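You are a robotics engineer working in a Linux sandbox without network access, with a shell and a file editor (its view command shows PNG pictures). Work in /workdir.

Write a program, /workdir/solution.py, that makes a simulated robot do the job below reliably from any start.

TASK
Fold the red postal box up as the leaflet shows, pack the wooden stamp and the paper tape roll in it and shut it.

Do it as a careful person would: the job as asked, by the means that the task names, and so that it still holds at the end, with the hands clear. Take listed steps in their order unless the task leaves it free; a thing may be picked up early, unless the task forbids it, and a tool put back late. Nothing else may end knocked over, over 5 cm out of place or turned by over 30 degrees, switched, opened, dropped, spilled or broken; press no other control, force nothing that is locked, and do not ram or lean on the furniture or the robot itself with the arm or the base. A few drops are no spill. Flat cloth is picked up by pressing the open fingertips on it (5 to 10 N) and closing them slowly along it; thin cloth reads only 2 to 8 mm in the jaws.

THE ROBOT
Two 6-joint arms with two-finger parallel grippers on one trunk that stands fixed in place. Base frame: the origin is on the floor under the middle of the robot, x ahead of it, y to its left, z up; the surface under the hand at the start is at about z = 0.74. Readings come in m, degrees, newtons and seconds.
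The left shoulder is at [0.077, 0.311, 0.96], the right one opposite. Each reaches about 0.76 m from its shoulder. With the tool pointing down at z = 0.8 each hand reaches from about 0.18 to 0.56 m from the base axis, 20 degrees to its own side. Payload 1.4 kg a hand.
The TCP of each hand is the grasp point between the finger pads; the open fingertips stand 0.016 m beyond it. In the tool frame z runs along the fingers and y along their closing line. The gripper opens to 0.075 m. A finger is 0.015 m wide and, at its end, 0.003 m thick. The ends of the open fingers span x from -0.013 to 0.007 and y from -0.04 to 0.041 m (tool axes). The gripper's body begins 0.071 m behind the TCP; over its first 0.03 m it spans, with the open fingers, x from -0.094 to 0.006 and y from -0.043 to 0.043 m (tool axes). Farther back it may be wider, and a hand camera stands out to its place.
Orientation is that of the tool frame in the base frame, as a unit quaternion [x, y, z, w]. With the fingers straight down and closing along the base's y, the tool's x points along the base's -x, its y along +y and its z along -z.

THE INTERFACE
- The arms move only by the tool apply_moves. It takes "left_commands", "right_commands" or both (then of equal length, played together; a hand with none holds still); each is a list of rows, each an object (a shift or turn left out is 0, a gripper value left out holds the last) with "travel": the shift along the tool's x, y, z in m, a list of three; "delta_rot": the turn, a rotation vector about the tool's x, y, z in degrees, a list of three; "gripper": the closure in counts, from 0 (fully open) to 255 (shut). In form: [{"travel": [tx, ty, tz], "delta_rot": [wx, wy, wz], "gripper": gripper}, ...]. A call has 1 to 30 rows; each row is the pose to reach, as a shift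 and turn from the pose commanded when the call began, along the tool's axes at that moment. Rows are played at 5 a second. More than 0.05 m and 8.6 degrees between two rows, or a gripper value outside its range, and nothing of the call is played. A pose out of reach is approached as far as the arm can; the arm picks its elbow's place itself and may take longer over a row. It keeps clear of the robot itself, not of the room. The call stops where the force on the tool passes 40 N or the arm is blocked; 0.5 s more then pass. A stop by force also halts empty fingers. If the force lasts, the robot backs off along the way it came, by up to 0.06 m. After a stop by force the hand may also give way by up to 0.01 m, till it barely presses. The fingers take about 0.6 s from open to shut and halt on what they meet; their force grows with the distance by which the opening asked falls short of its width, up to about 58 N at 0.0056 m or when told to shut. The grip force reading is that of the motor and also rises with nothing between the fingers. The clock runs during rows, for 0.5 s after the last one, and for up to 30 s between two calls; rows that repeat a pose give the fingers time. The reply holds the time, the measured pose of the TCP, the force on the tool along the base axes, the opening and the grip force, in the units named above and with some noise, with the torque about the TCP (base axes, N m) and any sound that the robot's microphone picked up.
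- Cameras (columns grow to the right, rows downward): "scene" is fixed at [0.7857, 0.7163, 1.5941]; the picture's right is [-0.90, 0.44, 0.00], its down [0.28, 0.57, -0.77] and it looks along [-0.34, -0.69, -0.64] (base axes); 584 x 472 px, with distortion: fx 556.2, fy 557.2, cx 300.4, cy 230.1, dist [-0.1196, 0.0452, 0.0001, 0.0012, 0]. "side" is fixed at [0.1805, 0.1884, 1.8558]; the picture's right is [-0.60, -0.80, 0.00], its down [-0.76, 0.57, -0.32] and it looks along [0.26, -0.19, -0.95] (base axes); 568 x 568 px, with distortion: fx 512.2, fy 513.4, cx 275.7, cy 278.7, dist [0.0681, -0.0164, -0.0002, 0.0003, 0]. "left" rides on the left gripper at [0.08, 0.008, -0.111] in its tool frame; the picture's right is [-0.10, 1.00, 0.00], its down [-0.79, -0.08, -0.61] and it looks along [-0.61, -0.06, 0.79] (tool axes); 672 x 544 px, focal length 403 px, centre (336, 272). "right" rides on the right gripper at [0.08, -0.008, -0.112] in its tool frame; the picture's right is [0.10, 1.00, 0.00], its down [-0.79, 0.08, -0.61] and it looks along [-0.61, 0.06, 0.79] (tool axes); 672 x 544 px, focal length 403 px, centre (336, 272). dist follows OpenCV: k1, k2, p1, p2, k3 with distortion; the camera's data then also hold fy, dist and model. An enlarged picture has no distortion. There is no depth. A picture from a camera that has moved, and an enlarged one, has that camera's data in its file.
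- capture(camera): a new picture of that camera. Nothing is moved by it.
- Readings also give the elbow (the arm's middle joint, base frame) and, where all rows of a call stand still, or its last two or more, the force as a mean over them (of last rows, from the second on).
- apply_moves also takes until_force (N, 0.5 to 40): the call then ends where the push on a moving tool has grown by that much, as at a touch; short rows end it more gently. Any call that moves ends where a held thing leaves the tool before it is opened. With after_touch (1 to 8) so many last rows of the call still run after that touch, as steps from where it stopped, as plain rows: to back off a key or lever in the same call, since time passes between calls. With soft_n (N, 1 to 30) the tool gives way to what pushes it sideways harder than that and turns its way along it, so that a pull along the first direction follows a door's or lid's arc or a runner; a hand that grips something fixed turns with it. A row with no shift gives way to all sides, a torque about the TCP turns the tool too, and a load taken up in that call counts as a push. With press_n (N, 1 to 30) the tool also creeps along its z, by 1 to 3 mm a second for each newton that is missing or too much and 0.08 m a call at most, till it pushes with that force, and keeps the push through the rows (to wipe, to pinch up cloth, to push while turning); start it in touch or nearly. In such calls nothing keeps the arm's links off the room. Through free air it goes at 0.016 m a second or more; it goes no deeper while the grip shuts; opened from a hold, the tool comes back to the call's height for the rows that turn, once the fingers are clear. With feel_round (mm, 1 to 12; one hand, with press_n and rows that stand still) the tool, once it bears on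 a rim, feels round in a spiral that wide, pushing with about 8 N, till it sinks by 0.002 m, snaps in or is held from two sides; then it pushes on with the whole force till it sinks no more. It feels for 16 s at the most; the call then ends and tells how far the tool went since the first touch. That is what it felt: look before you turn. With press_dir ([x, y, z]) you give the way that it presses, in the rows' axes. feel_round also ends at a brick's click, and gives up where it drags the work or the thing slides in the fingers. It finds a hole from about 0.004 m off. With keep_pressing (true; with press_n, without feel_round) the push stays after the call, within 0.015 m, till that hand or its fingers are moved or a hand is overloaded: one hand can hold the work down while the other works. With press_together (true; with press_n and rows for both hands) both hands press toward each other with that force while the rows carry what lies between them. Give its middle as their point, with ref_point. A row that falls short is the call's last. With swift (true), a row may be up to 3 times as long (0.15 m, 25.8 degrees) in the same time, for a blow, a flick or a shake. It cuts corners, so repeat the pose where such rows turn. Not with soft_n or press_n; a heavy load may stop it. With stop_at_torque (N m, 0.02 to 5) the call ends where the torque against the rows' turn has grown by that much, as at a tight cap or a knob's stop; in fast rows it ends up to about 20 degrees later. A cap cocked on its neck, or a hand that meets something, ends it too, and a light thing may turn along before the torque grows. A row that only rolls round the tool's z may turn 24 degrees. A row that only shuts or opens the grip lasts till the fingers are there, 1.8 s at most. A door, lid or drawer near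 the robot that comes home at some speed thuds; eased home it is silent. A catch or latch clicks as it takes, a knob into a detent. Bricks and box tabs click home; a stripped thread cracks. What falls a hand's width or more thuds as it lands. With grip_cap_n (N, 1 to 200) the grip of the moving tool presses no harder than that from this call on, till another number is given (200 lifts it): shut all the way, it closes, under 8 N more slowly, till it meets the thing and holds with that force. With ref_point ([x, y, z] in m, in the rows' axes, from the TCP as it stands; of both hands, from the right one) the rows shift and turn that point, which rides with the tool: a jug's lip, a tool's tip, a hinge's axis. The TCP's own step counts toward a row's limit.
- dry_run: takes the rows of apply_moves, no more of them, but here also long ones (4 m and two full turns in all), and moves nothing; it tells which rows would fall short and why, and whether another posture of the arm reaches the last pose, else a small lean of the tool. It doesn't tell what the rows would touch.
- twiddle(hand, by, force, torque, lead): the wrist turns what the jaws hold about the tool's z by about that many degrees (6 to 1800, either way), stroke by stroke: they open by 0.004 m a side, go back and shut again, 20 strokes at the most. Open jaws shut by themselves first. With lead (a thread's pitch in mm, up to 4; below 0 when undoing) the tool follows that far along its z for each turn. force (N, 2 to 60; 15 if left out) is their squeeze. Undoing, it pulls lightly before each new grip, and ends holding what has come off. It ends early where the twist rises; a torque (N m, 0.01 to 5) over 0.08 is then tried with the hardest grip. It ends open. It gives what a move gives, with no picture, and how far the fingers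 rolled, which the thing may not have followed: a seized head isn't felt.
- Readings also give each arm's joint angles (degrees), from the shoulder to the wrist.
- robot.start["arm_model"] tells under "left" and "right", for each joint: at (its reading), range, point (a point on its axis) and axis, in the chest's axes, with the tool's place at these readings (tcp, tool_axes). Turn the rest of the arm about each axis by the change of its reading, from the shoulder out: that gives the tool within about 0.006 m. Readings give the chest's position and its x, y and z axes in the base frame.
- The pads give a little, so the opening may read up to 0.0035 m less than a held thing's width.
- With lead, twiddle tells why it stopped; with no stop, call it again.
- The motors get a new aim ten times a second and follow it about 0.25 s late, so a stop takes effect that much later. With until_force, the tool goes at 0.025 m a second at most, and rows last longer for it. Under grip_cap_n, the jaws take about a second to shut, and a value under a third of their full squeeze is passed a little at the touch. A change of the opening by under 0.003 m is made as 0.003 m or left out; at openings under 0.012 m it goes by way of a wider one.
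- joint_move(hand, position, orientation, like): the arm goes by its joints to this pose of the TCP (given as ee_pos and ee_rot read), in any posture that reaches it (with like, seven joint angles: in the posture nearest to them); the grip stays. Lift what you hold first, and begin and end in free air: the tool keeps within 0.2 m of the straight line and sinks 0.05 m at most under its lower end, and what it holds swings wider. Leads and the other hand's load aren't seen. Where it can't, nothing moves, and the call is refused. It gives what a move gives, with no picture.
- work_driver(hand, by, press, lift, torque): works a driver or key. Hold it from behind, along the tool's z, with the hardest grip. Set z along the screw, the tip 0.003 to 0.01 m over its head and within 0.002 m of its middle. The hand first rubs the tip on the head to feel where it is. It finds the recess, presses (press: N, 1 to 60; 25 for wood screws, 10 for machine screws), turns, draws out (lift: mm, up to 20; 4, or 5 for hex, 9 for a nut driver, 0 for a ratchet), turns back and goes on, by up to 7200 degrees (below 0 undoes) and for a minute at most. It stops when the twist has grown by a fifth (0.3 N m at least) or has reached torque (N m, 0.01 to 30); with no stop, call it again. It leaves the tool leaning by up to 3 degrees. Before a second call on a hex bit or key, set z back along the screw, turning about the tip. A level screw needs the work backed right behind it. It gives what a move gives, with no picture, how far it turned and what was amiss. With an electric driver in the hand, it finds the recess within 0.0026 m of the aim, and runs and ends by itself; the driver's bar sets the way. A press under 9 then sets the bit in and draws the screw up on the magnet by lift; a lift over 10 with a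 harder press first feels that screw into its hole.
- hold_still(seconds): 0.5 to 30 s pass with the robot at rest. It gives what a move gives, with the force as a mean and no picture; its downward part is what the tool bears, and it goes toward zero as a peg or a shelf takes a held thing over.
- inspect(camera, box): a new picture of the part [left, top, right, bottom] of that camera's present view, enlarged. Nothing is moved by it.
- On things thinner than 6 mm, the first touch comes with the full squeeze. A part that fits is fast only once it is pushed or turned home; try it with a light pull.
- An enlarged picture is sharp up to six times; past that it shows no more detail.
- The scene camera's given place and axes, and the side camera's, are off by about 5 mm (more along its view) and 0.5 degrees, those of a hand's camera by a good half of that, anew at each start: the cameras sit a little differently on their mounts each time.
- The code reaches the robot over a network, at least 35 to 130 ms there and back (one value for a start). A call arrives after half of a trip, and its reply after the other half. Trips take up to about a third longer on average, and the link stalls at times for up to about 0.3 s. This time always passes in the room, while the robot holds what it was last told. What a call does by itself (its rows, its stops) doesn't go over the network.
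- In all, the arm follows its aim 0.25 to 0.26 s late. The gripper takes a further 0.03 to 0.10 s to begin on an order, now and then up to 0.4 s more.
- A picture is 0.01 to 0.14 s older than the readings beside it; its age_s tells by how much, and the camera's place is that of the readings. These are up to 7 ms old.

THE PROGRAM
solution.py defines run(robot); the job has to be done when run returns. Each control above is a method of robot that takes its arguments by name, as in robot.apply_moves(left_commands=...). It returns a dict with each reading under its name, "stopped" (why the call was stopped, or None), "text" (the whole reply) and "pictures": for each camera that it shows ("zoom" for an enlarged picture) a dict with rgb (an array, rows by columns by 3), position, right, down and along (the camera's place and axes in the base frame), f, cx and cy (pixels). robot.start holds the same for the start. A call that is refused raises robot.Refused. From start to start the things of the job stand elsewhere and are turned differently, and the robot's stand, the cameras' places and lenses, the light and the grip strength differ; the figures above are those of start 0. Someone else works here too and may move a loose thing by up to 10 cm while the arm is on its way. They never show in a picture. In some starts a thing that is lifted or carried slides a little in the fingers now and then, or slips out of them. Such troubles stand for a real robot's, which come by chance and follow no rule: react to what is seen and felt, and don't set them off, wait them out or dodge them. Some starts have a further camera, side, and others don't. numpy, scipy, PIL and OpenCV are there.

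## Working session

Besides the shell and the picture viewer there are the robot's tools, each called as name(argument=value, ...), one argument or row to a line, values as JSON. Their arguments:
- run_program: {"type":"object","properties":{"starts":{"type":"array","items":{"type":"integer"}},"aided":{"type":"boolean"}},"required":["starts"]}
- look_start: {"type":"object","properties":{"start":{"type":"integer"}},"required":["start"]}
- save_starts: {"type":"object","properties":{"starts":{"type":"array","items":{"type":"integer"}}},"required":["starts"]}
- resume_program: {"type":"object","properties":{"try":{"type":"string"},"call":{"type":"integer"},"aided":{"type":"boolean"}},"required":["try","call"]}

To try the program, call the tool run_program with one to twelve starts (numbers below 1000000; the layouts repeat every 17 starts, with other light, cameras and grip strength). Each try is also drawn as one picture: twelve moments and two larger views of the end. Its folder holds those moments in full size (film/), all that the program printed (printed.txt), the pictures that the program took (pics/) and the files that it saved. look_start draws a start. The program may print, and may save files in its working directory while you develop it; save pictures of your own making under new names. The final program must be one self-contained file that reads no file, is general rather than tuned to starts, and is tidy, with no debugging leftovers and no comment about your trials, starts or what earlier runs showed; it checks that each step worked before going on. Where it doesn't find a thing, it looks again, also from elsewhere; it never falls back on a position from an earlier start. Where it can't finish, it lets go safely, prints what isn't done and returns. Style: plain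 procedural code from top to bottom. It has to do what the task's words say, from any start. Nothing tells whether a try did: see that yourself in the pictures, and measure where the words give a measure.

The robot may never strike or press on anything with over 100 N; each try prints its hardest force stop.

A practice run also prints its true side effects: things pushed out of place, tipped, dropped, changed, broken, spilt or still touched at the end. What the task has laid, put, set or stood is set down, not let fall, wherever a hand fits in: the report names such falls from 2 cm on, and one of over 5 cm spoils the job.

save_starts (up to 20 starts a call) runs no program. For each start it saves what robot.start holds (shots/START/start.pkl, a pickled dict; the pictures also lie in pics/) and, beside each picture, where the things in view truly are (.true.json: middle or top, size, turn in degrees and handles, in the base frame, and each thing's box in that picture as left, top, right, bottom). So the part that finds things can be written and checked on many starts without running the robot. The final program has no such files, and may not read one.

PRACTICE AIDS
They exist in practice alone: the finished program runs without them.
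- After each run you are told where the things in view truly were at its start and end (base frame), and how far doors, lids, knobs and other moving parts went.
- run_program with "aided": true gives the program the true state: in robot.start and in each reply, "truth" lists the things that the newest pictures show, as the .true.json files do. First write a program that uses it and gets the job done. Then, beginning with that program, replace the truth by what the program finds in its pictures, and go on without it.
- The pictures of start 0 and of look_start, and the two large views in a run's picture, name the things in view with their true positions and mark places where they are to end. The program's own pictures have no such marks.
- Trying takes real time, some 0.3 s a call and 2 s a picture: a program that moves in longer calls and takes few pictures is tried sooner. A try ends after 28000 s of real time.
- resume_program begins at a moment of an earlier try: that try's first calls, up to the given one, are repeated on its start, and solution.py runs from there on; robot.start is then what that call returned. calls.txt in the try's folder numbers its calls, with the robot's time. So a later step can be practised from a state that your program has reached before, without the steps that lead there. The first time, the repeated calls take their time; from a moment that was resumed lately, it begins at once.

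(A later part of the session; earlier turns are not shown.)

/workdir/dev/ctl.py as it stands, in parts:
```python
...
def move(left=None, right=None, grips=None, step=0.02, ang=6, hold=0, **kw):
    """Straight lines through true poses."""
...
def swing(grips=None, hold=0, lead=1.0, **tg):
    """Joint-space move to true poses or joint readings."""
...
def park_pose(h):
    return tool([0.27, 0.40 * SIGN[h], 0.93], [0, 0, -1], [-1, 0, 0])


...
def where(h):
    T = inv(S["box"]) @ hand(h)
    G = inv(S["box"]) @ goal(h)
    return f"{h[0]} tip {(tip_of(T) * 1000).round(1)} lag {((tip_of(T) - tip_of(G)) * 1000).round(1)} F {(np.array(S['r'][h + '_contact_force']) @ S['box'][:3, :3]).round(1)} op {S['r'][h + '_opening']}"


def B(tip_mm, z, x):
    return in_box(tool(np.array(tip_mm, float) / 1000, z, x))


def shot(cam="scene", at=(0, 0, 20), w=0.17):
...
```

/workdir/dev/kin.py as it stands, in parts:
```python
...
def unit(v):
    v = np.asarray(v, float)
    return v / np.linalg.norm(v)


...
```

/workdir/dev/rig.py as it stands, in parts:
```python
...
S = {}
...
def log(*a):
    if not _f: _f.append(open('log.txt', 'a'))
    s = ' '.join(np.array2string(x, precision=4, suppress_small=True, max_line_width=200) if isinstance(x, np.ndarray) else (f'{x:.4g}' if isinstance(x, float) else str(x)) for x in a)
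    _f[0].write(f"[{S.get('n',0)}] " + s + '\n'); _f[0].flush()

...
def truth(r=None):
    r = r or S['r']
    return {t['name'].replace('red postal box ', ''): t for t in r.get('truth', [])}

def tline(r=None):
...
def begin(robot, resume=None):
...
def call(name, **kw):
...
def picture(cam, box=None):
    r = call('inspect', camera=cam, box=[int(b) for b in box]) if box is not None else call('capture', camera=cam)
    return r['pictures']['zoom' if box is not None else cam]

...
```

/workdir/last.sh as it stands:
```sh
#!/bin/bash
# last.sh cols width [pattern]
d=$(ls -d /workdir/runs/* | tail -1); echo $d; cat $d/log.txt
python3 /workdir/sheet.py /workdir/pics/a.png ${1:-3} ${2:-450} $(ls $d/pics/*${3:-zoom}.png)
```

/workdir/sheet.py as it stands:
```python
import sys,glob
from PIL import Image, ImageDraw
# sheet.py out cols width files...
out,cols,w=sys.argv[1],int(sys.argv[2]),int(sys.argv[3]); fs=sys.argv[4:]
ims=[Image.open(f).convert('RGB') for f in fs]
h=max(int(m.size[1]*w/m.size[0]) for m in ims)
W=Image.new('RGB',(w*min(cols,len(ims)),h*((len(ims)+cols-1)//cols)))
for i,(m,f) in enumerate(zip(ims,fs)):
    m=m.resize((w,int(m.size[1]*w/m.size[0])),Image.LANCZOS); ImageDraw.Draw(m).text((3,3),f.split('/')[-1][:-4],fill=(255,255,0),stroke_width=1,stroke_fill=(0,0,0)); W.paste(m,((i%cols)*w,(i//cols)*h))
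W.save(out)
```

```bash
cd /workdir; ls pics start0/pics; cat start0/pics/000_side.json | head -c 600; python3 - <<'E'
import json,glob
f=sorted(glob.glob('shots/0/pics/*.true.json'))
print(f)
for t in json.load(open(f[-1])): print(t)
E
```

```text
pics:
a.png
leaf.png
rect.npy
rect.png
scenes.png
sides.png

start0/pics:
000_left.json
000_left.png
000_right.json
000_right.png
000_scene.json
000_scene.png
000_side.json
000_side.png
{"position": [0.1805, 0.1884, 1.8558], "right": [-0.5995, -0.8004, 0.0], "down": [-0.7585, 0.5681, -0.3193], "along": [0.2555, -0.1914, -0.9477], "f": 512.2, "cx": 275.7, "cy": 278.7, "fy": 513.4, "dist": [0.0681, -0.0164, -0.0002, 0.0003, 0], "model": "radial", "age_s": 0.077}['shots/0/pics/000_left.true.json', 'shots/0/pics/000_right.true.json', 'shots/0/pics/000_scene.true.json', 'shots/0/pics/000_side.true.json']
time_s
things
```

View /workdir/start0/pics/000_side.png

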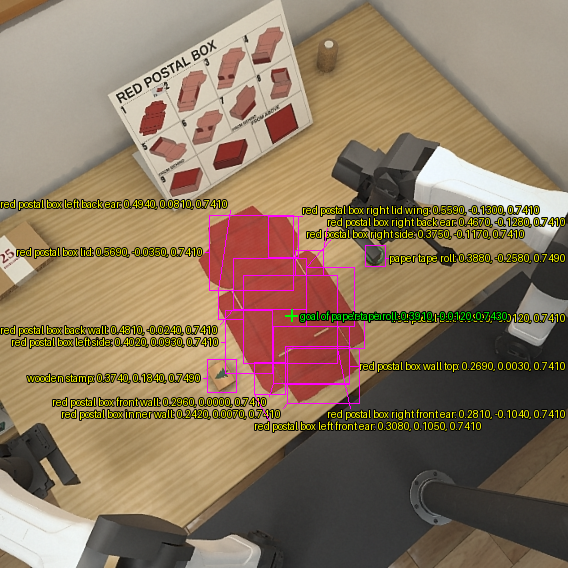

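View /workdir/start0/pics/000_scene.png

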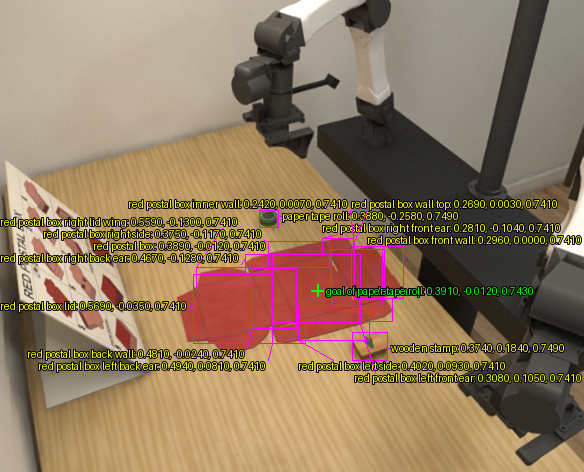

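View /workdir/pics/leaf.png

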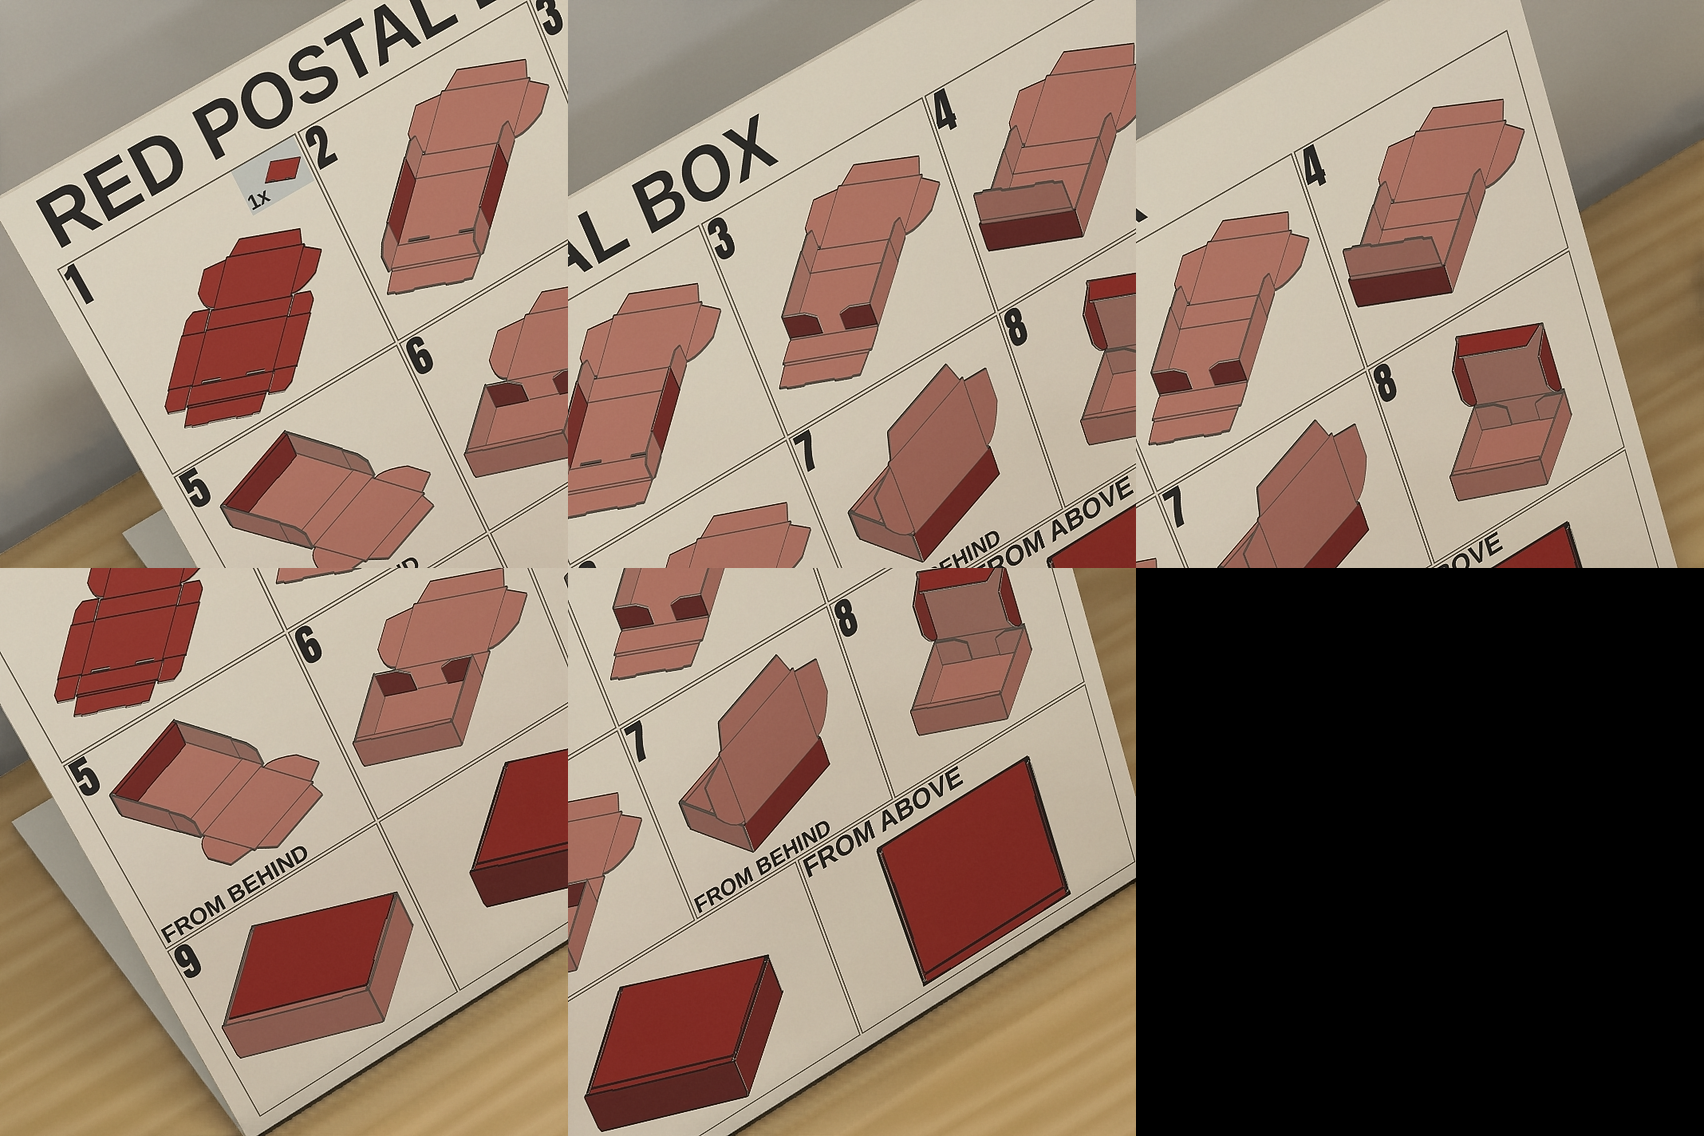

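```bash
cd /workdir; python3 - <<'E'
import json,glob
f=sorted(glob.glob('shots/0/pics/*.true.json'))
for t in json.load(open(f[-1]))['things']: print(t)
E
cat runs/015_start0/log.txt; cat runs/015_start0/printed.txt | tail -30; nproc; python3 -c "import mujoco; print(mujoco.__version__)"
```

```text
{'name': 'red postal box', 'centre': [0.389, -0.012, 0.741], 'size': [0.163, 0.138, 0.003], 'yaw': -97.0, 'tilt': 0, 'foot_top_z': [0.74, 0.743], 'box': [243, 275, 337, 363]}
{'name': 'wooden stamp', 'centre': [0.374, 0.184, 0.749], 'size': [0.054, 0.042, 0.018], 'yaw': -5.0, 'tilt': 0, 'foot_top_z': [0.74, 0.758], 'box': [207, 359, 236, 392]}
{'name': 'red postal box inside', 'top': [0.391, -0.012, 0.743], 'size': [0.136, 0.101], 'yaw': -97.0}
{'name': 'paper tape roll', 'centre': [0.388, -0.258, 0.749], 'size': [0.044, 0.044, 0.018], 'yaw': 84.0, 'tilt': 0, 'foot_top_z': [0.74, 0.758], 'box': [365, 245, 385, 266]}
{'name': 'red postal box right side', 'centre': [0.375, -0.117, 0.741], 'moves': 'turns', 'axis': [-0.99, 0.13, 0.0], 'pivot': [0.378, -0.093, 0.741], 'now': -0.0, 'shut_open': [90.0, 0.0], 'box': [306, 267, 354, 326]}
{'name': 'red postal box right front ear', 'centre': [0.281, -0.104, 0.741], 'handles': [[0.259, -0.097, 0.741]], 'moves': 'turns', 'axis': [0.13, 0.99, 0.0], 'pivot': [0.31, -0.109, 0.741], 'now': -0.0, 'shut_open': [90.0, 0.0], 'box': [337, 315, 364, 348]}
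{'name': 'red postal box right back ear', 'centre': [0.467, -0.128, 0.741], 'handles': [[0.488, -0.127, 0.741]], 'moves': 'turns', 'axis': [-0.13, -0.99, 0.0], 'pivot': [0.44, -0.126, 0.741], 'now': 0.0, 'shut_open': [90.0, 0.0], 'box': [295, 250, 323, 275]}
{'name': 'red postal box front wall', 'centre': [0.296, 0.0, 0.741], 'moves': 'turns', 'axis': [0.13, 0.99, 0.0], 'pivot': [0.32, -0.003, 0.741], 'now': -0.0, 'shut_open': [90.0, 0.0], 'box': [273, 326, 349, 383]}
{'name': 'red postal box wall top', 'centre': [0.269, 0.003, 0.741], 'moves': 'turns', 'axis': [0.13, 0.99, 0.0], 'pivot': [0.273, 0.003, 0.741], 'now': -0.0, 'shut_open': [90.0, 0.0], 'box': [285, 346, 349, 384]}
{'name': 'red postal box back wall', 'centre': [0.481, -0.024, 0.741], 'moves': 'turns', 'axis': [-0.13, -0.99, 0.0], 'pivot': [0.457, -0.021, 0.741], 'now': -0.0, 'shut_open': [90.0, 0.0], 'box': [233, 258, 306, 309]}
{'name': 'red postal box right lid wing', 'centre': [0.559, -0.13, 0.741], 'handles': [[0.569, -0.145, 0.741]], 'moves': 'turns', 'axis': [-0.99, 0.13, 0.0], 'pivot': [0.559, -0.111, 0.741], 'now': 0.0, 'shut_open': [90.0, 0.0], 'box': [268, 216, 298, 257]}
{'name': 'red postal box inner wall', 'centre': [0.242, 0.007, 0.741], 'handles': [[0.227, 0.009, 0.741]], 'moves': 'turns', 'axis': [0.13, 0.99, 0.0], 'pivot': [0.266, 0.004, 0.741], 'now': 0.0, 'shut_open': [90.0, 0.0], 'box': [287, 348, 359, 403]}
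{'name': 'red postal box lid', 'centre': [0.569, -0.035, 0.741], 'moves': 'turns', 'axis': [-0.13, -0.99, 0.0], 'pivot': [0.505, -0.027, 0.741], 'now': 0.0, 'shut_open': [90.0, 0.0], 'box': [209, 215, 293, 290]}
{'name': 'red postal box left side', 'centre': [0.402, 0.093, 0.741], 'moves': 'turns', 'axis': [0.99, -0.13, 0.0], 'pivot': [0.399, 0.069, 0.741], 'now': -0.0, 'shut_open': [90.0, 0.0], 'box': [225, 310, 272, 373]}
{'name': 'red postal box left front ear', 'centre': [0.308, 0.105, 0.741], 'handles': [[0.284, 0.098, 0.741]], 'moves': 'turns', 'axis': [0.13, 0.99, 0.0], 'pivot': [0.337, 0.102, 0.741], 'now': -0.0, 'shut_open': [90.0, 0.0], 'box': [254, 362, 285, 394]}
{'name': 'red postal box left back ear', 'centre': [0.494, 0.081, 0.741], 'handles': [[0.513, 0.069, 0.741]], 'moves': 'turns', 'axis': [-0.13, -0.99, 0.0], 'pivot': [0.468, 0.085, 0.741], 'now': 0.0, 'shut_open': [90.0, 0.0], 'box': [218, 290, 243, 319]}
[43] open 5 4 r tip [ 18.7 -87.2   2.4] lag [-1.3  1.2  0.5] F [-0.4 -2.9  1.6] op 0.075
[44] 8 [0.5 0.2 4.5] 4 r tip [ 19.2 -87.    6.9] lag [-0.8  0.7 -4.5] F [ 0.  -4.2 -4. ] op 0.075
[46] 13 [ 4.2 15.1 14.8] 0.4 r tip [ 22.8 -72.2  17.2] lag [ 2.9 14.5  0.8] F [ 2.2  0.7 -1.3] op 0.075
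[47] box=[0.389, -0.012, 0.741],-7,t0
[50] open 5 9 r tip [ 20.5 -85.3   2.1] lag [0.5 3.1 0.2] F [-4.7 -9.9  3.8] op 0.075
[51] 8 [1.2 1.1 5.3] 4.6 r tip [ 21.7 -84.2   7.4] lag [ 1.7  3.6 -4. ] F [ 2.5 -7.7 -2.6] op 0.075
[53] 13 [1.8 1.4 8.8] 8.9 r tip [ 22.4 -83.9  10.9] lag [ 2.4  2.7 -5.5] F [ 0.4 -8.2 -3.7] op 0.075
[55] 18 [ 2.   2.5 12.9] 11.6 r tip [ 22.5 -82.8  15. ] lag [ 2.5  2.2 -6.4] F [ 0.7 -8.2 -3.2] op 0.075
[57] 29 [ 2.1  4.1 23.3] 14.8 r tip [ 22.6 -81.2  25.4] lag [ 2.6 -1.7 -7. ] F [ 0.3 -9.8 -2.7] op 0.075
[58] box=[0.39, -0.01, 0.741],-7,t0 Lside=1
[61] shut -3 4 r tip [  19.7 -126.    -1.1] lag [-0.3  1.   0.4] F [-0.8 -4.6  2.1] op 0.0
[62] 8 [0.8 0.8 5.7] 5.6 r tip [  20.5 -125.1    4.7] lag [ 0.5  1.2 -3.3] F [ 0.6 -4.4 -2.7] op 0.0
[64] 13 [ 0.4 13.6 14.8] 0.3 r tip [  20.2 -112.4   13.7] lag [ 0.2 12.8  0.7] F [ 0.5  0.2 -2. ] op 0.0
[65] box=[0.39, -0.01, 0.741],-7,t0 Lside=1
[68] shut 5 9 r tip [  18.9 -123.1   -0.5] lag [-1.1  3.9  1. ] F [-0.2 -9.5  2.7] op 0.0
[69] 8 [0.7 1.  6. ] 5.8 r tip [  19.6 -122.1    5.5] lag [-0.4  4.2 -2.5] F [ 0.7 -7.3 -1.6] op 0.0
[71] 13 [1.  1.4 8.8] 9.2 r tip [  20.  -121.7    8.3] lag [-0.   3.6 -4.7] F [ 0.6 -8.1 -3.6] op 0.0
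[73] 18 [ 7.9 44.  28.1] -0 r tip [ 26.8 -79.1  27.6] lag [ 6.8 44.4  9.6] F [ 0.8 -0.2 -1.2] op 0.0
[74] box=[0.39, -0.01, 0.741],-6,t0 Lside=1
[77] open 20 9 r tip [ 20.6 -85.6  13.4] lag [0.6 5.1 1.7] F [-2.4 -8.3  1.7] op 0.075
[78] 8 [0.8 0.8 5. ] 4.7 r tip [ 21.3 -84.8  18.4] lag [ 1.3  5.1 -2.8] F [ 3.5 -5.8 -3.3] op 0.075
[80] 13 [ 3.1 31.4 26.1] 0.3 r tip [ 23.6 -54.2  39.5] lag [ 3.7 34.6 13.3] F [-0.3 -0.2 -0.7] op 0.0746
[81] box=[0.39, -0.01, 0.741],-6,t0 Lside=1
2
3.10.0
```

```bash
cd /workdir; cat >> dev/ctl.py <<'E'


def counts(opening_mm):
    return int(round(255 * (1 - opening_mm / 75)))


def pad(p, z, x, facing, opening):
    """Pose that puts the end of the pad which faces this way at p (mm, box frame)."""
    T = B(p, z, x)
    s = np.sign(T[:3, 1] @ S["box"][:3, :3] @ np.array(facing, float))
    T[:3, 3] += s * opening / 2000 * T[:3, 1]
    return T


def lean(deg, toward):
    """Tool direction: down, with the fingertips leading toward this level direction."""
    a = np.radians(deg)
    return np.r_[np.sin(a) * unit(toward[:2]), -np.cos(a)]
E
cat > solution.py <<'E'
import sys; sys.path.insert(0,'/workdir/dev')
from ctl import *
def run(robot):
    begin(robot,(9,36))
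    x=[-1,0,0]
    for h in HANDS: S['friction'][h]=np.radians([0.2,0.85,0.5,0.5,0.6,0.5])
    zl=lean(35,[0,-1])
    op=40
    P=lambda p,t=7: pad(p,lean(t,[0,1]),x,(0,1,0),op)
    swing(left=B((-40,-30,50),zl,x),right=P((30,-145,50)),grips={'left':255,'right':counts(op)})
    move(left=B((-40,-35,2),zl,x),right=P((30,-140,5)),step=0.01,hold=2)
    move(left=B((-40,-35,2),zl,x),push={'left':[[0,0,-20*k] for k in (0.3,0.6,1)]},hold=3)
    move(right=[P((30,-138,-1))],step=0.004,hold=1)
    F=12
    move(right=P((30,-128,-1.5)),step=0.002,hold=3,push={'right':[[0,F*k,-2] for k in (0,0,0,0,0,0.5,0.8,1)]})
    log(where('left'),where('right'))
    shot('scene',(0,-60,30),0.15)
    def arc(a):
        a=np.radians(a); return (30,-81.6-46.8*np.cos(a),46.8*np.sin(a))
    for a0,a1 in ((0,15),(15,30),(30,45)):
        move(right=[P(arc(a)) for a in np.linspace(a0,a1,7)[1:]],push={'right':[0,F,1]})
        log(a1,tline(),where('right'),where('left'))
        picture('right')
    shot('scene',(0,-60,30),0.15)
E
```

```text
(no output)
```

resume_program(
  try="009_start0",
  call=36,
  aided=true,
)

```text
start 0: the program ran to its end; ended at 78 s after 13 calls; force stops 0; side effects: kit box is still touched; picture: runs/016_start0/film.png
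truly, at the start (base frame, m): red postal box middle [0.389, -0.012, 0.741], turned -97.0 degrees; wooden stamp middle [0.374, 0.184, 0.749], turned -5.0 degrees; red postal box inside top [0.391, -0.012, 0.743], turned -97.0 degrees; paper tape roll middle [0.388, -0.258, 0.749], turned 84.0 degrees; red postal box right side middle [0.375, -0.117, 0.741], turned to -0.0 degrees (shut 90.0, open 0.0); red postal box right front ear middle [0.281, -0.104, 0.741], turned to -0.0 degrees (shut 90.0, open 0.0); red postal box right back ear middle [0.467, -0.128, 0.741], turned to 0.0 degrees (shut 90.0, open 0.0); red postal box front wall middle [0.296, 0.0, 0.741], turned to -0.0 degrees (shut 90.0, open 0.0); red postal box wall top middle [0.269, 0.003, 0.741], turned to -0.0 degrees (shut 90.0, open 0.0); red postal box back wall middle [0.481, -0.024, 0.741], turned to -0.0 degrees (shut 90.0, open 0.0); red postal box right lid wing middle [0.559, -0.13, 0.741], turned to 0.0 degrees (shut 90.0, open 0.0); red postal box inner wall middle [0.242, 0.007, 0.741], turned to 0.0 degrees (shut 90.0, open 0.0); red postal box lid middle [0.569, -0.035, 0.741], turned to 0.0 degrees (shut 90.0, open 0.0); red postal box left side middle [0.402, 0.093, 0.741], turned to -0.0 degrees (shut 90.0, open 0.0); red postal box left front ear middle [0.308, 0.105, 0.741], turned to -0.0 degrees (shut 90.0, open 0.0); red postal box left back ear middle [0.494, 0.081, 0.741], turned to 0.0 degrees (shut 90.0, open 0.0)
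truly, at the end (base frame, m): red postal box middle [0.388, -0.009, 0.741], turned -96.0 degrees; wooden stamp middle [0.374, 0.184, 0.749], turned -5.0 degrees; red postal box inside top [0.39, -0.009, 0.743], turned -96.0 degrees; paper tape roll middle [0.388, -0.258, 0.749], turned 84.0 degrees; red postal box front wall middle [0.295, 0.0, 0.742], turned to 0.0 degrees (shut 90.0, open 0.0); red postal box wall top middle [0.268, 0.003, 0.742], turned to -0.0 degrees (shut 90.0, open 0.0); red postal box right side middle [0.378, -0.114, 0.741], turned to 0.0 degrees (shut 90.0, open 0.0); red postal box back wall middle [0.481, -0.018, 0.741], turned to 0.0 degrees (shut 90.0, open 0.0); red postal box right front ear middle [0.283, -0.105, 0.742], turned to 0.0 degrees (shut 90.0, open 0.0); red postal box right back ear middle [0.47, -0.123, 0.742], turned to 0.0 degrees (shut 90.0, open 0.0); red postal box inner wall middle [0.241, 0.005, 0.742], turned to -0.0 degrees (shut 90.0, open 0.0); red postal box left side middle [0.398, 0.096, 0.742], turned to 0.1 degrees (shut 90.0, open 0.0); red postal box left front ear middle [0.304, 0.105, 0.742], turned to 0.0 degrees (shut 90.0, open 0.0); red postal box lid middle [0.568, -0.027, 0.742], turned to -0.0 degrees (shut 90.0, open 0.0); red postal box right lid wing middle [0.562, -0.121, 0.741], turned to 0.0 degrees (shut 90.0, open 0.0); red postal box left back ear middle [0.491, 0.087, 0.742], turned to 0.0 degrees (shut 90.0, open 0.0)
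truly, parts that move: red postal box right side turns from 90 (shut) to 0 (open) degrees: -0 at the start, -0 to 10.1 on the way, 0 at the end; red postal box right front ear turns from 90 (shut) to 0 (open) degrees: -0 at the start, -0 to -0 on the way, 0 at the end; red postal box right back ear turns from 90 (shut) to 0 (open) degrees: 0 at the start, 0 to 0 on the way, 0 at the end; red postal box front wall turns from 90 (shut) to 0 (open) degrees: -0 at the start, -0 to -0 on the way, 0 at the end; red postal box wall top turns from 90 (shut) to 0 (open) degrees: -0 at the start, -0 to -0 on the way, -0 at the end; red postal box back wall turns from 90 (shut) to 0 (open) degrees: -0 at the start, -0 to -0 on the way, 0 at the end; red postal box right lid wing turns from 90 (shut) to 0 (open) degrees: 0 at the start, 0 to 0 on the way, 0 at the end; red postal box inner wall turns from 90 (shut) to 0 (open) degrees: 0 at the start, 0 to 0 on the way, -0 at the end
```

```bash
cd /workdir; ./last.sh 3 450 '[tm]'
```

```text
/workdir/runs/016_start0
[41] l tip [-43.8 -29.2  -2. ] lag [-3.8  5.8 -4. ] F [-1.3  1.7 21.7] op 0.0 r tip [ 31.3 -99.5   3.3] lag [1.3 8.7 2.3] F [ -3.7 -10.4   3. ] op 0.0407
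[43] 15 box=[0.388, -0.009, 0.741],-6,t0 Rside=10 r tip [ 32.5 -97.4  13.3] lag [ 2.5  9.6 -1.2] F [ 0.  -8.9 -3. ] op 0.0407 l tip [-43.9 -28.9  -2. ] lag [-3.9  6.1 -4. ] F [-0.1  2.1 22.1] op 0.0
[45] 30 box=[0.388, -0.009, 0.741],-6,t0 r tip [ 45.1 -40.7  43.2] lag [15.1 61.6 17.4] F [ 0.2 -0.4 -1.3] op 0.04 l tip [-43.9 -29.   -2. ] lag [-3.9  6.  -4. ] F [-0.6  2.5 22. ] op 0.0
[47] 45 box=[0.388, -0.009, 0.741],-6,t0 r tip [ 44.5 -33.2  54. ] lag [14.5 61.6 18.4] F [-0.6  0.6 -0.5] op 0.04 l tip [-44. -29.  -2.] lag [-4.  6. -4.] F [-0.2  0.8 21.7] op 0.0
```

```bash
cd /workdir; cat > solution.py <<'E'
import sys; sys.path.insert(0,'/workdir/dev')
from ctl import *
def run(robot):
    begin(robot,(9,36))
    x=[-1,0,0]
    for h in HANDS: S['friction'][h]=np.radians([0.2,0.85,0.5,0.5,0.6,0.5])
    zl=lean(35,[0,-1])
    op=50
    P=lambda p,t=5: pad(p,lean(t,[0,1]),x,(0,1,0),op)
    swing(left=B((-10,-20,50),zl,x),right=P((10,-145,50)),grips={'left':255,'right':counts(op)})
    move(left=B((-10,-25,2),zl,x),right=P((10,-140,5)),step=0.01,hold=2)
    move(left=B((-10,-25,2),zl,x),push={'left':[[0,0,-22*k] for k in (0.3,0.6,1)]},hold=3)
    move(right=[P((10,-136,0))],step=0.004,hold=2,push={'right':[0,0,-6]})
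    F=15
    move(right=P((10,-128,0)),left=B((-10,-25,2),zl,x),step=0.002,hold=4,push={'right':[[0,F*k,-6] for k in (0,0,0,0,0.3,0.6,0.8,1)],'left':[[0,-0.5*F*k,-22] for k in (0,0,0,0,0.3,0.6,0.8,1)]})
    log(where('left'),where('right'))
    box=[225,185,325,266]
    picture('right',box)
    def arc(a):
        a=np.radians(a); return (10,-81.6-46.8*np.cos(a),46.8*np.sin(a))
    for a0,a1 in ((0,5),(5,10),(10,15),(15,20),(20,30),(30,45)):
        move(right=[P(arc(a)) for a in np.linspace(a0,a1,4)[1:]],push={'right':[0,F,0]})
        log(a1,tline(),where('right'),where('left'))
        picture('right',box)
        if a1>5 and truth()['right side']['now']<2: break
    shot('scene',(0,-60,30),0.15)
E
```

```text
(no output)
```

resume_program(
  try="009_start0",
  call=36,
  aided=true,
)

```text
start 0: the program ran to its end; ended at 80 s after 19 calls; force stops 0; side effects: kit box is still touched; kit box right side is still touched; picture: runs/017_start0/film.png
truly, at the start (base frame, m): red postal box middle [0.389, -0.012, 0.741], turned -97.0 degrees; wooden stamp middle [0.374, 0.184, 0.749], turned -5.0 degrees; red postal box inside top [0.391, -0.012, 0.743], turned -97.0 degrees; paper tape roll middle [0.388, -0.258, 0.749], turned 84.0 degrees; red postal box right side middle [0.375, -0.117, 0.741], turned to -0.0 degrees (shut 90.0, open 0.0); red postal box right front ear middle [0.281, -0.104, 0.741], turned to -0.0 degrees (shut 90.0, open 0.0); red postal box right back ear middle [0.467, -0.128, 0.741], turned to 0.0 degrees (shut 90.0, open 0.0); red postal box front wall middle [0.296, 0.0, 0.741], turned to -0.0 degrees (shut 90.0, open 0.0); red postal box wall top middle [0.269, 0.003, 0.741], turned to -0.0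 degrees (shut 90.0, open 0.0); red postal box back wall middle [0.481, -0.024, 0.741], turned to -0.0 degrees (shut 90.0, open 0.0); red postal box right lid wing middle [0.559, -0.13, 0.741], turned to 0.0 degrees (shut 90.0, open 0.0); red postal box inner wall middle [0.242, 0.007, 0.741], turned to 0.0 degrees (shut 90.0, open 0.0); red postal box lid middle [0.569, -0.035, 0.741], turned to 0.0 degrees (shut 90.0, open 0.0); red postal box left side middle [0.402, 0.093, 0.741], turned to -0.0 degrees (shut 90.0, open 0.0); red postal box left front ear middle [0.308, 0.105, 0.741], turned to -0.0 degrees (shut 90.0, open 0.0); red postal box left back ear middle [0.494, 0.081, 0.741], turned to 0.0 degrees (shut 90.0, open 0.0)
truly, at the end (base frame, m): red postal box middle [0.389, -0.012, 0.741], turned -97.0 degrees; wooden stamp middle [0.374, 0.184, 0.749], turned -5.0 degrees; red postal box inside top [0.391, -0.012, 0.743], turned -97.0 degrees; paper tape roll middle [0.388, -0.258, 0.749], turned 84.0 degrees; red postal box right side middle [0.376, -0.114, 0.752], turned to 27.2 degrees (shut 90.0, open 0.0); red postal box front wall middle [0.296, 0.0, 0.741], turned to 0.0 degrees (shut 90.0, open 0.0); red postal box right back ear middle [0.468, -0.126, 0.752], turned to 0.1 degrees (shut 90.0, open 0.0); red postal box right front ear middle [0.282, -0.102, 0.752], turned to 0.0 degrees (shut 90.0, open 0.0); red postal box back wall middle [0.481, -0.024, 0.741], turned to 0.1 degrees (shut 90.0, open 0.0); red postal box wall top middle [0.269, 0.003, 0.742], turned to -0.0 degrees (shut 90.0, open 0.0); red postal box left side middle [0.402, 0.093, 0.741], turned to 0.0 degrees (shut 90.0, open 0.0); red postal box inner wall middle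 [0.242, 0.007, 0.742], turned to -0.0 degrees (shut 90.0, open 0.0); red postal box left front ear middle [0.308, 0.105, 0.742], turned to -0.0 degrees (shut 90.0, open 0.0); red postal box left back ear middle [0.494, 0.081, 0.741], turned to 0.0 degrees (shut 90.0, open 0.0); red postal box right lid wing middle [0.56, -0.129, 0.742], turned to 0.0 degrees (shut 90.0, open 0.0); red postal box lid middle [0.569, -0.035, 0.742], turned to -0.0 degrees (shut 90.0, open 0.0)
truly, parts that move: red postal box right side turns from 90 (shut) to 0 (open) degrees: -0 at the start, -0 to 27.2 on the way, 27.2 at the end; red postal box right front ear turns from 90 (shut) to 0 (open) degrees: -0 at the start, -0 to -0 on the way, 0 at the end; red postal box right back ear turns from 90 (shut) to 0 (open) degrees: 0 at the start, 0 to 0.1 on the way, 0.1 at the end; red postal box front wall turns from 90 (shut) to 0 (open) degrees: -0 at the start, -0 to -0 on the way, 0 at the end; red postal box wall top turns from 90 (shut) to 0 (open) degrees: -0 at the start, -0 to -0 on the way, -0 at the end; red postal box back wall turns from 90 (shut) to 0 (open) degrees: -0 at the start, -0 to 0.1 on the way, 0.1 at the end; red postal box right lid wing turns from 90 (shut) to 0 (open) degrees: 0 at the start, 0 to 0 on the way, 0 at the end; red postal box inner wall turns from 90 (shut) to 0 (open) degrees: 0 at the start, 0 to 0 on the way, -0 at the end
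```

```bash
cd /workdir; ./last.sh 4 400
```

```text
/workdir/runs/017_start0
[41] l tip [-14.7 -22.4  -1.7] lag [-4.7  2.6 -3.7] F [-0.8  9.  22.8] op 0.0 r tip [  7.3 -95.9   1.8] lag [-2.7  7.2 -0.4] F [ -3.6 -15.4   3.8] op 0.051
[43] 5 box=[0.389, -0.012, 0.741],-7,t0 Rside=2 r tip [  7.8 -95.3   5.3] lag [-2.2  8.1 -0.9] F [ -1.  -13.   -1.6] op 0.0512 l tip [-14.6 -22.3  -1.7] lag [-4.6  2.7 -3.7] F [-1.   8.3 23.5] op 0.0
[45] 10 box=[0.389, -0.012, 0.741],-7,t0 Rside=5 r tip [  7.9 -95.4   7.5] lag [-2.1  7.3 -2.8] F [  0.4 -12.7  -3. ] op 0.0512 l tip [-14.6 -22.3  -1.7] lag [-4.6  2.7 -3.7] F [-0.9  8.4 23.6] op 0.0
[47] 15 box=[0.389, -0.012, 0.741],-7,t0 Rside=9 r tip [  7.8 -94.9  11. ] lag [-2.2  7.  -3.3] F [  0.7 -12.3  -2.5] op 0.0512 l tip [-14.6 -22.3  -1.7] lag [-4.6  2.7 -3.7] F [-1.2  7.9 22.3] op 0.0
[49] 20 box=[0.389, -0.012, 0.741],-7,t0 Rside=15 r tip [  7.9 -93.9  15.5] lag [-2.1  6.8 -2.7] F [  3.5 -12.   -2.8] op 0.0512 l tip [-14.7 -22.2  -1.7] lag [-4.7  2.8 -3.7] F [ 0.1  7.8 23.6] op 0.0
[51] 30 box=[0.389, -0.012, 0.741],-7,t0 Rside=27 r tip [  7.7 -90.5  25.3] lag [-2.3  6.7 -0.2] F [  1.1 -11.8  -1. ] op 0.0512 l tip [-14.6 -22.2  -1.7] lag [-4.6  2.8 -3.7] F [-0.   8.3 22.7] op 0.0
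[53] KEY right hand out of reach, approached as far as the arm can row 1 (row 1: the arm would meet the other arm; short by 0.004 m and 0.0 degrees)
[53] 45 box=[0.389, -0.012, 0.741],-7,t0 Rside=27 r tip [  7.7 -90.5  25.2] lag [ -2.3  -0.7 -10. ] F [  0.  -11.3  -0.5] op 0.0512 l tip [-14.6 -22.2  -1.7] lag [-4.6  2.8 -3.7] F [ 0.3  7.3 23.4] op 0.0
```

View /workdir/pics/a.png

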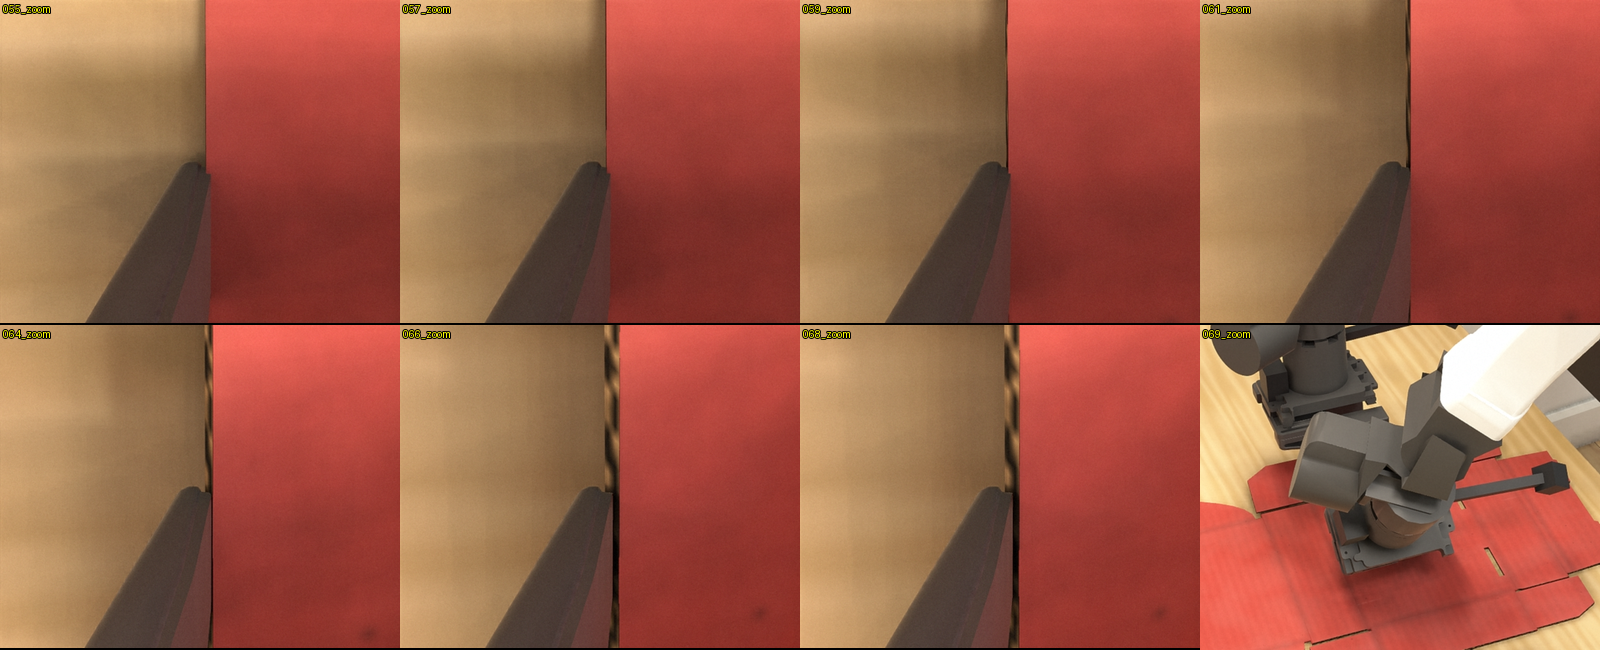

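```bash
cd /workdir; cat > solution.py <<'E'
import sys; sys.path.insert(0,'/workdir/dev')
from ctl import *
def run(robot):
    begin(robot,(17,51))
    x=[-1,0,0]
    op=50
    P=lambda p,t=5: pad(p,lean(t,[0,1]),x,(0,1,0),op)
    move(left=B((-10,-25,2),lean(50,[0,-1]),x),push={'left':[0,-6,-22]})
    def arc(a,r=46.8,off=0):
        a=np.radians(a); return (10,-81.6-r*np.cos(a)-off*np.sin(a),r*np.sin(a)-off*np.cos(a))
    move(right=[P(arc(a),t) for a,t in zip(np.linspace(30,55,6)[1:],np.linspace(5,35,6)[1:])],push={'right':[0,10,0]})
    log(tline(),where('right'),where('left'))
    move(right=[P(arc(55,40),35),P(arc(55,25),35)],step=0.004,push={'right':[0,3,2]})
    log(tline(),where('right'),where('left'))
    picture('right')
    def G(a,r=22):
        c=np.radians(a)
        return B((10,-81.6-r*np.cos(c),1.4+r*np.sin(c)),lean(90-a,[0,1]),x)
    n=6
    move(right=[pad(arc(55,25),lean(35,[0,1]),x,(0,1,0),o) for o in np.linspace(op,3,n)],grips={'right':[counts(o) for o in np.linspace(op,0,n)]},hold=2)
    log(tline(),where('right'),where('left'))
    move(left=B((-10,40,60),lean(50,[0,-1]),x),right=G(55),push={'right':[0,0,-5]})
    swing(left=park_pose('left'))
    log(tline(),where('right'))
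    a0=55
    for a1 in (55,90,110,130,150):
        if a1>a0: move(right=[G(a) for a in np.linspace(a0,a1,8)[1:]],push={'right':[0,0,-5]},hold=2)
        log('bent',a1,tline(),where('right'),S['r']['right_wrist_torque'])
        shot('scene',(0,-60,30),0.12)
        move(right=G(a1),grips={'right':0},hold=4)
        log('open',tline())
        b=truth()['right side']['now']
        move(right=[G(a) for a in np.linspace(a1,b,4)[1:]],hold=2)
        log('free',tline())
        call('hold_still',seconds=5)
        log('later',tline())
        a0=truth()['right side']['now']
        move(right=G(a0),hold=1)
        move(right=G(a0),grips={'right':255},hold=3)
E
```

```text
(no output)
```

resume_program(
  try="017_start0",
  call=51,
  aided=true,
)

```text
start 0: the program ran to its end; ended at 151 s after 42 calls; force stops 1, the hardest at 46 N; side effects: none; picture: runs/018_start0/film.png
truly, at the start (base frame, m): red postal box middle [0.389, -0.012, 0.741], turned -97.0 degrees; wooden stamp middle [0.374, 0.184, 0.749], turned -5.0 degrees; red postal box inside top [0.391, -0.012, 0.743], turned -97.0 degrees; paper tape roll middle [0.388, -0.258, 0.749], turned 84.0 degrees; red postal box right side middle [0.375, -0.117, 0.741], turned to -0.0 degrees (shut 90.0, open 0.0); red postal box right front ear middle [0.281, -0.104, 0.741], turned to -0.0 degrees (shut 90.0, open 0.0); red postal box right back ear middle [0.467, -0.128, 0.741], turned to 0.0 degrees (shut 90.0, open 0.0); red postal box front wall middle [0.296, 0.0, 0.741], turned to -0.0 degrees (shut 90.0, open 0.0); red postal box wall top middle [0.269, 0.003, 0.741], turned to -0.0 degrees (shut 90.0, open 0.0); red postal box back wall middle [0.481, -0.024,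 0.741], turned to -0.0 degrees (shut 90.0, open 0.0); red postal box right lid wing middle [0.559, -0.13, 0.741], turned to 0.0 degrees (shut 90.0, open 0.0); red postal box inner wall middle [0.242, 0.007, 0.741], turned to 0.0 degrees (shut 90.0, open 0.0); red postal box lid middle [0.569, -0.035, 0.741], turned to 0.0 degrees (shut 90.0, open 0.0); red postal box left side middle [0.402, 0.093, 0.741], turned to -0.0 degrees (shut 90.0, open 0.0); red postal box left front ear middle [0.308, 0.105, 0.741], turned to -0.0 degrees (shut 90.0, open 0.0); red postal box left back ear middle [0.494, 0.081, 0.741], turned to 0.0 degrees (shut 90.0, open 0.0)
truly, at the end (base frame, m): red postal box middle [0.395, -0.024, 0.741], turned -99.0 degrees; wooden stamp middle [0.374, 0.184, 0.749], turned -5.0 degrees; red postal box inside top [0.397, -0.025, 0.743], turned -99.0 degrees; paper tape roll middle [0.388, -0.258, 0.749], turned 84.0 degrees; red postal box right side middle [0.378, -0.129, 0.745], turned to 7.8 degrees (shut 90.0, open 0.0); red postal box right back ear middle [0.47, -0.143, 0.745], turned to 0.2 degrees (shut 90.0, open 0.0); red postal box right front ear middle [0.285, -0.113, 0.745], turned to 0.1 degrees (shut 90.0, open 0.0); red postal box back wall middle [0.487, -0.039, 0.742], turned to 0.0 degrees (shut 90.0, open 0.0); red postal box front wall middle [0.303, -0.01, 0.742], turned to 0.3 degrees (shut 90.0, open 0.0); red postal box wall top middle [0.276, -0.005, 0.742], turned to -0.0 degrees (shut 90.0, open 0.0); red postal box right lid wing middle [0.562, -0.147, 0.742], turned to 0.7 degrees (shut 90.0, open 0.0); red postal box inner wall middle [0.249, -0.001, 0.742], turned to -0.0 degrees (shut 90.0, open 0.0); red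 postal box lid middle [0.574, -0.053, 0.742], turned to -0.0 degrees (shut 90.0, open 0.0); red postal box left side middle [0.412, 0.08, 0.742], turned to 0.0 degrees (shut 90.0, open 0.0); red postal box left back ear middle [0.503, 0.065, 0.742], turned to 0.0 degrees (shut 90.0, open 0.0); red postal box left front ear middle [0.318, 0.095, 0.742], turned to -0.0 degrees (shut 90.0, open 0.0)
truly, parts that move: red postal box right side turns from 90 (shut) to 0 (open) degrees: -0 at the start, -0 to 27.1 on the way, 7.8 at the end; red postal box right front ear turns from 90 (shut) to 0 (open) degrees: -0 at the start, -0 to 0.1 on the way, 0.1 at the end; red postal box right back ear turns from 90 (shut) to 0 (open) degrees: 0 at the start, 0 to 0.2 on the way, 0.2 at the end; red postal box front wall turns from 90 (shut) to 0 (open) degrees: -0 at the start, -0 to 0.3 on the way, 0.3 at the end; red postal box wall top turns from 90 (shut) to 0 (open) degrees: -0 at the start, -0 to -0 on the way, -0 at the end; red postal box back wall turns from 90 (shut) to 0 (open) degrees: -0 at the start, -0 to 0.7 on the way, 0 at the end; red postal box right lid wing turns from 90 (shut) to 0 (open) degrees: 0 at the start, 0 to 0.7 on the way, 0.7 at the end; red postal box inner wall turns from 90 (shut) to 0 (open) degrees: 0 at the start, 0 to 0 on the way, -0 at the end
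```

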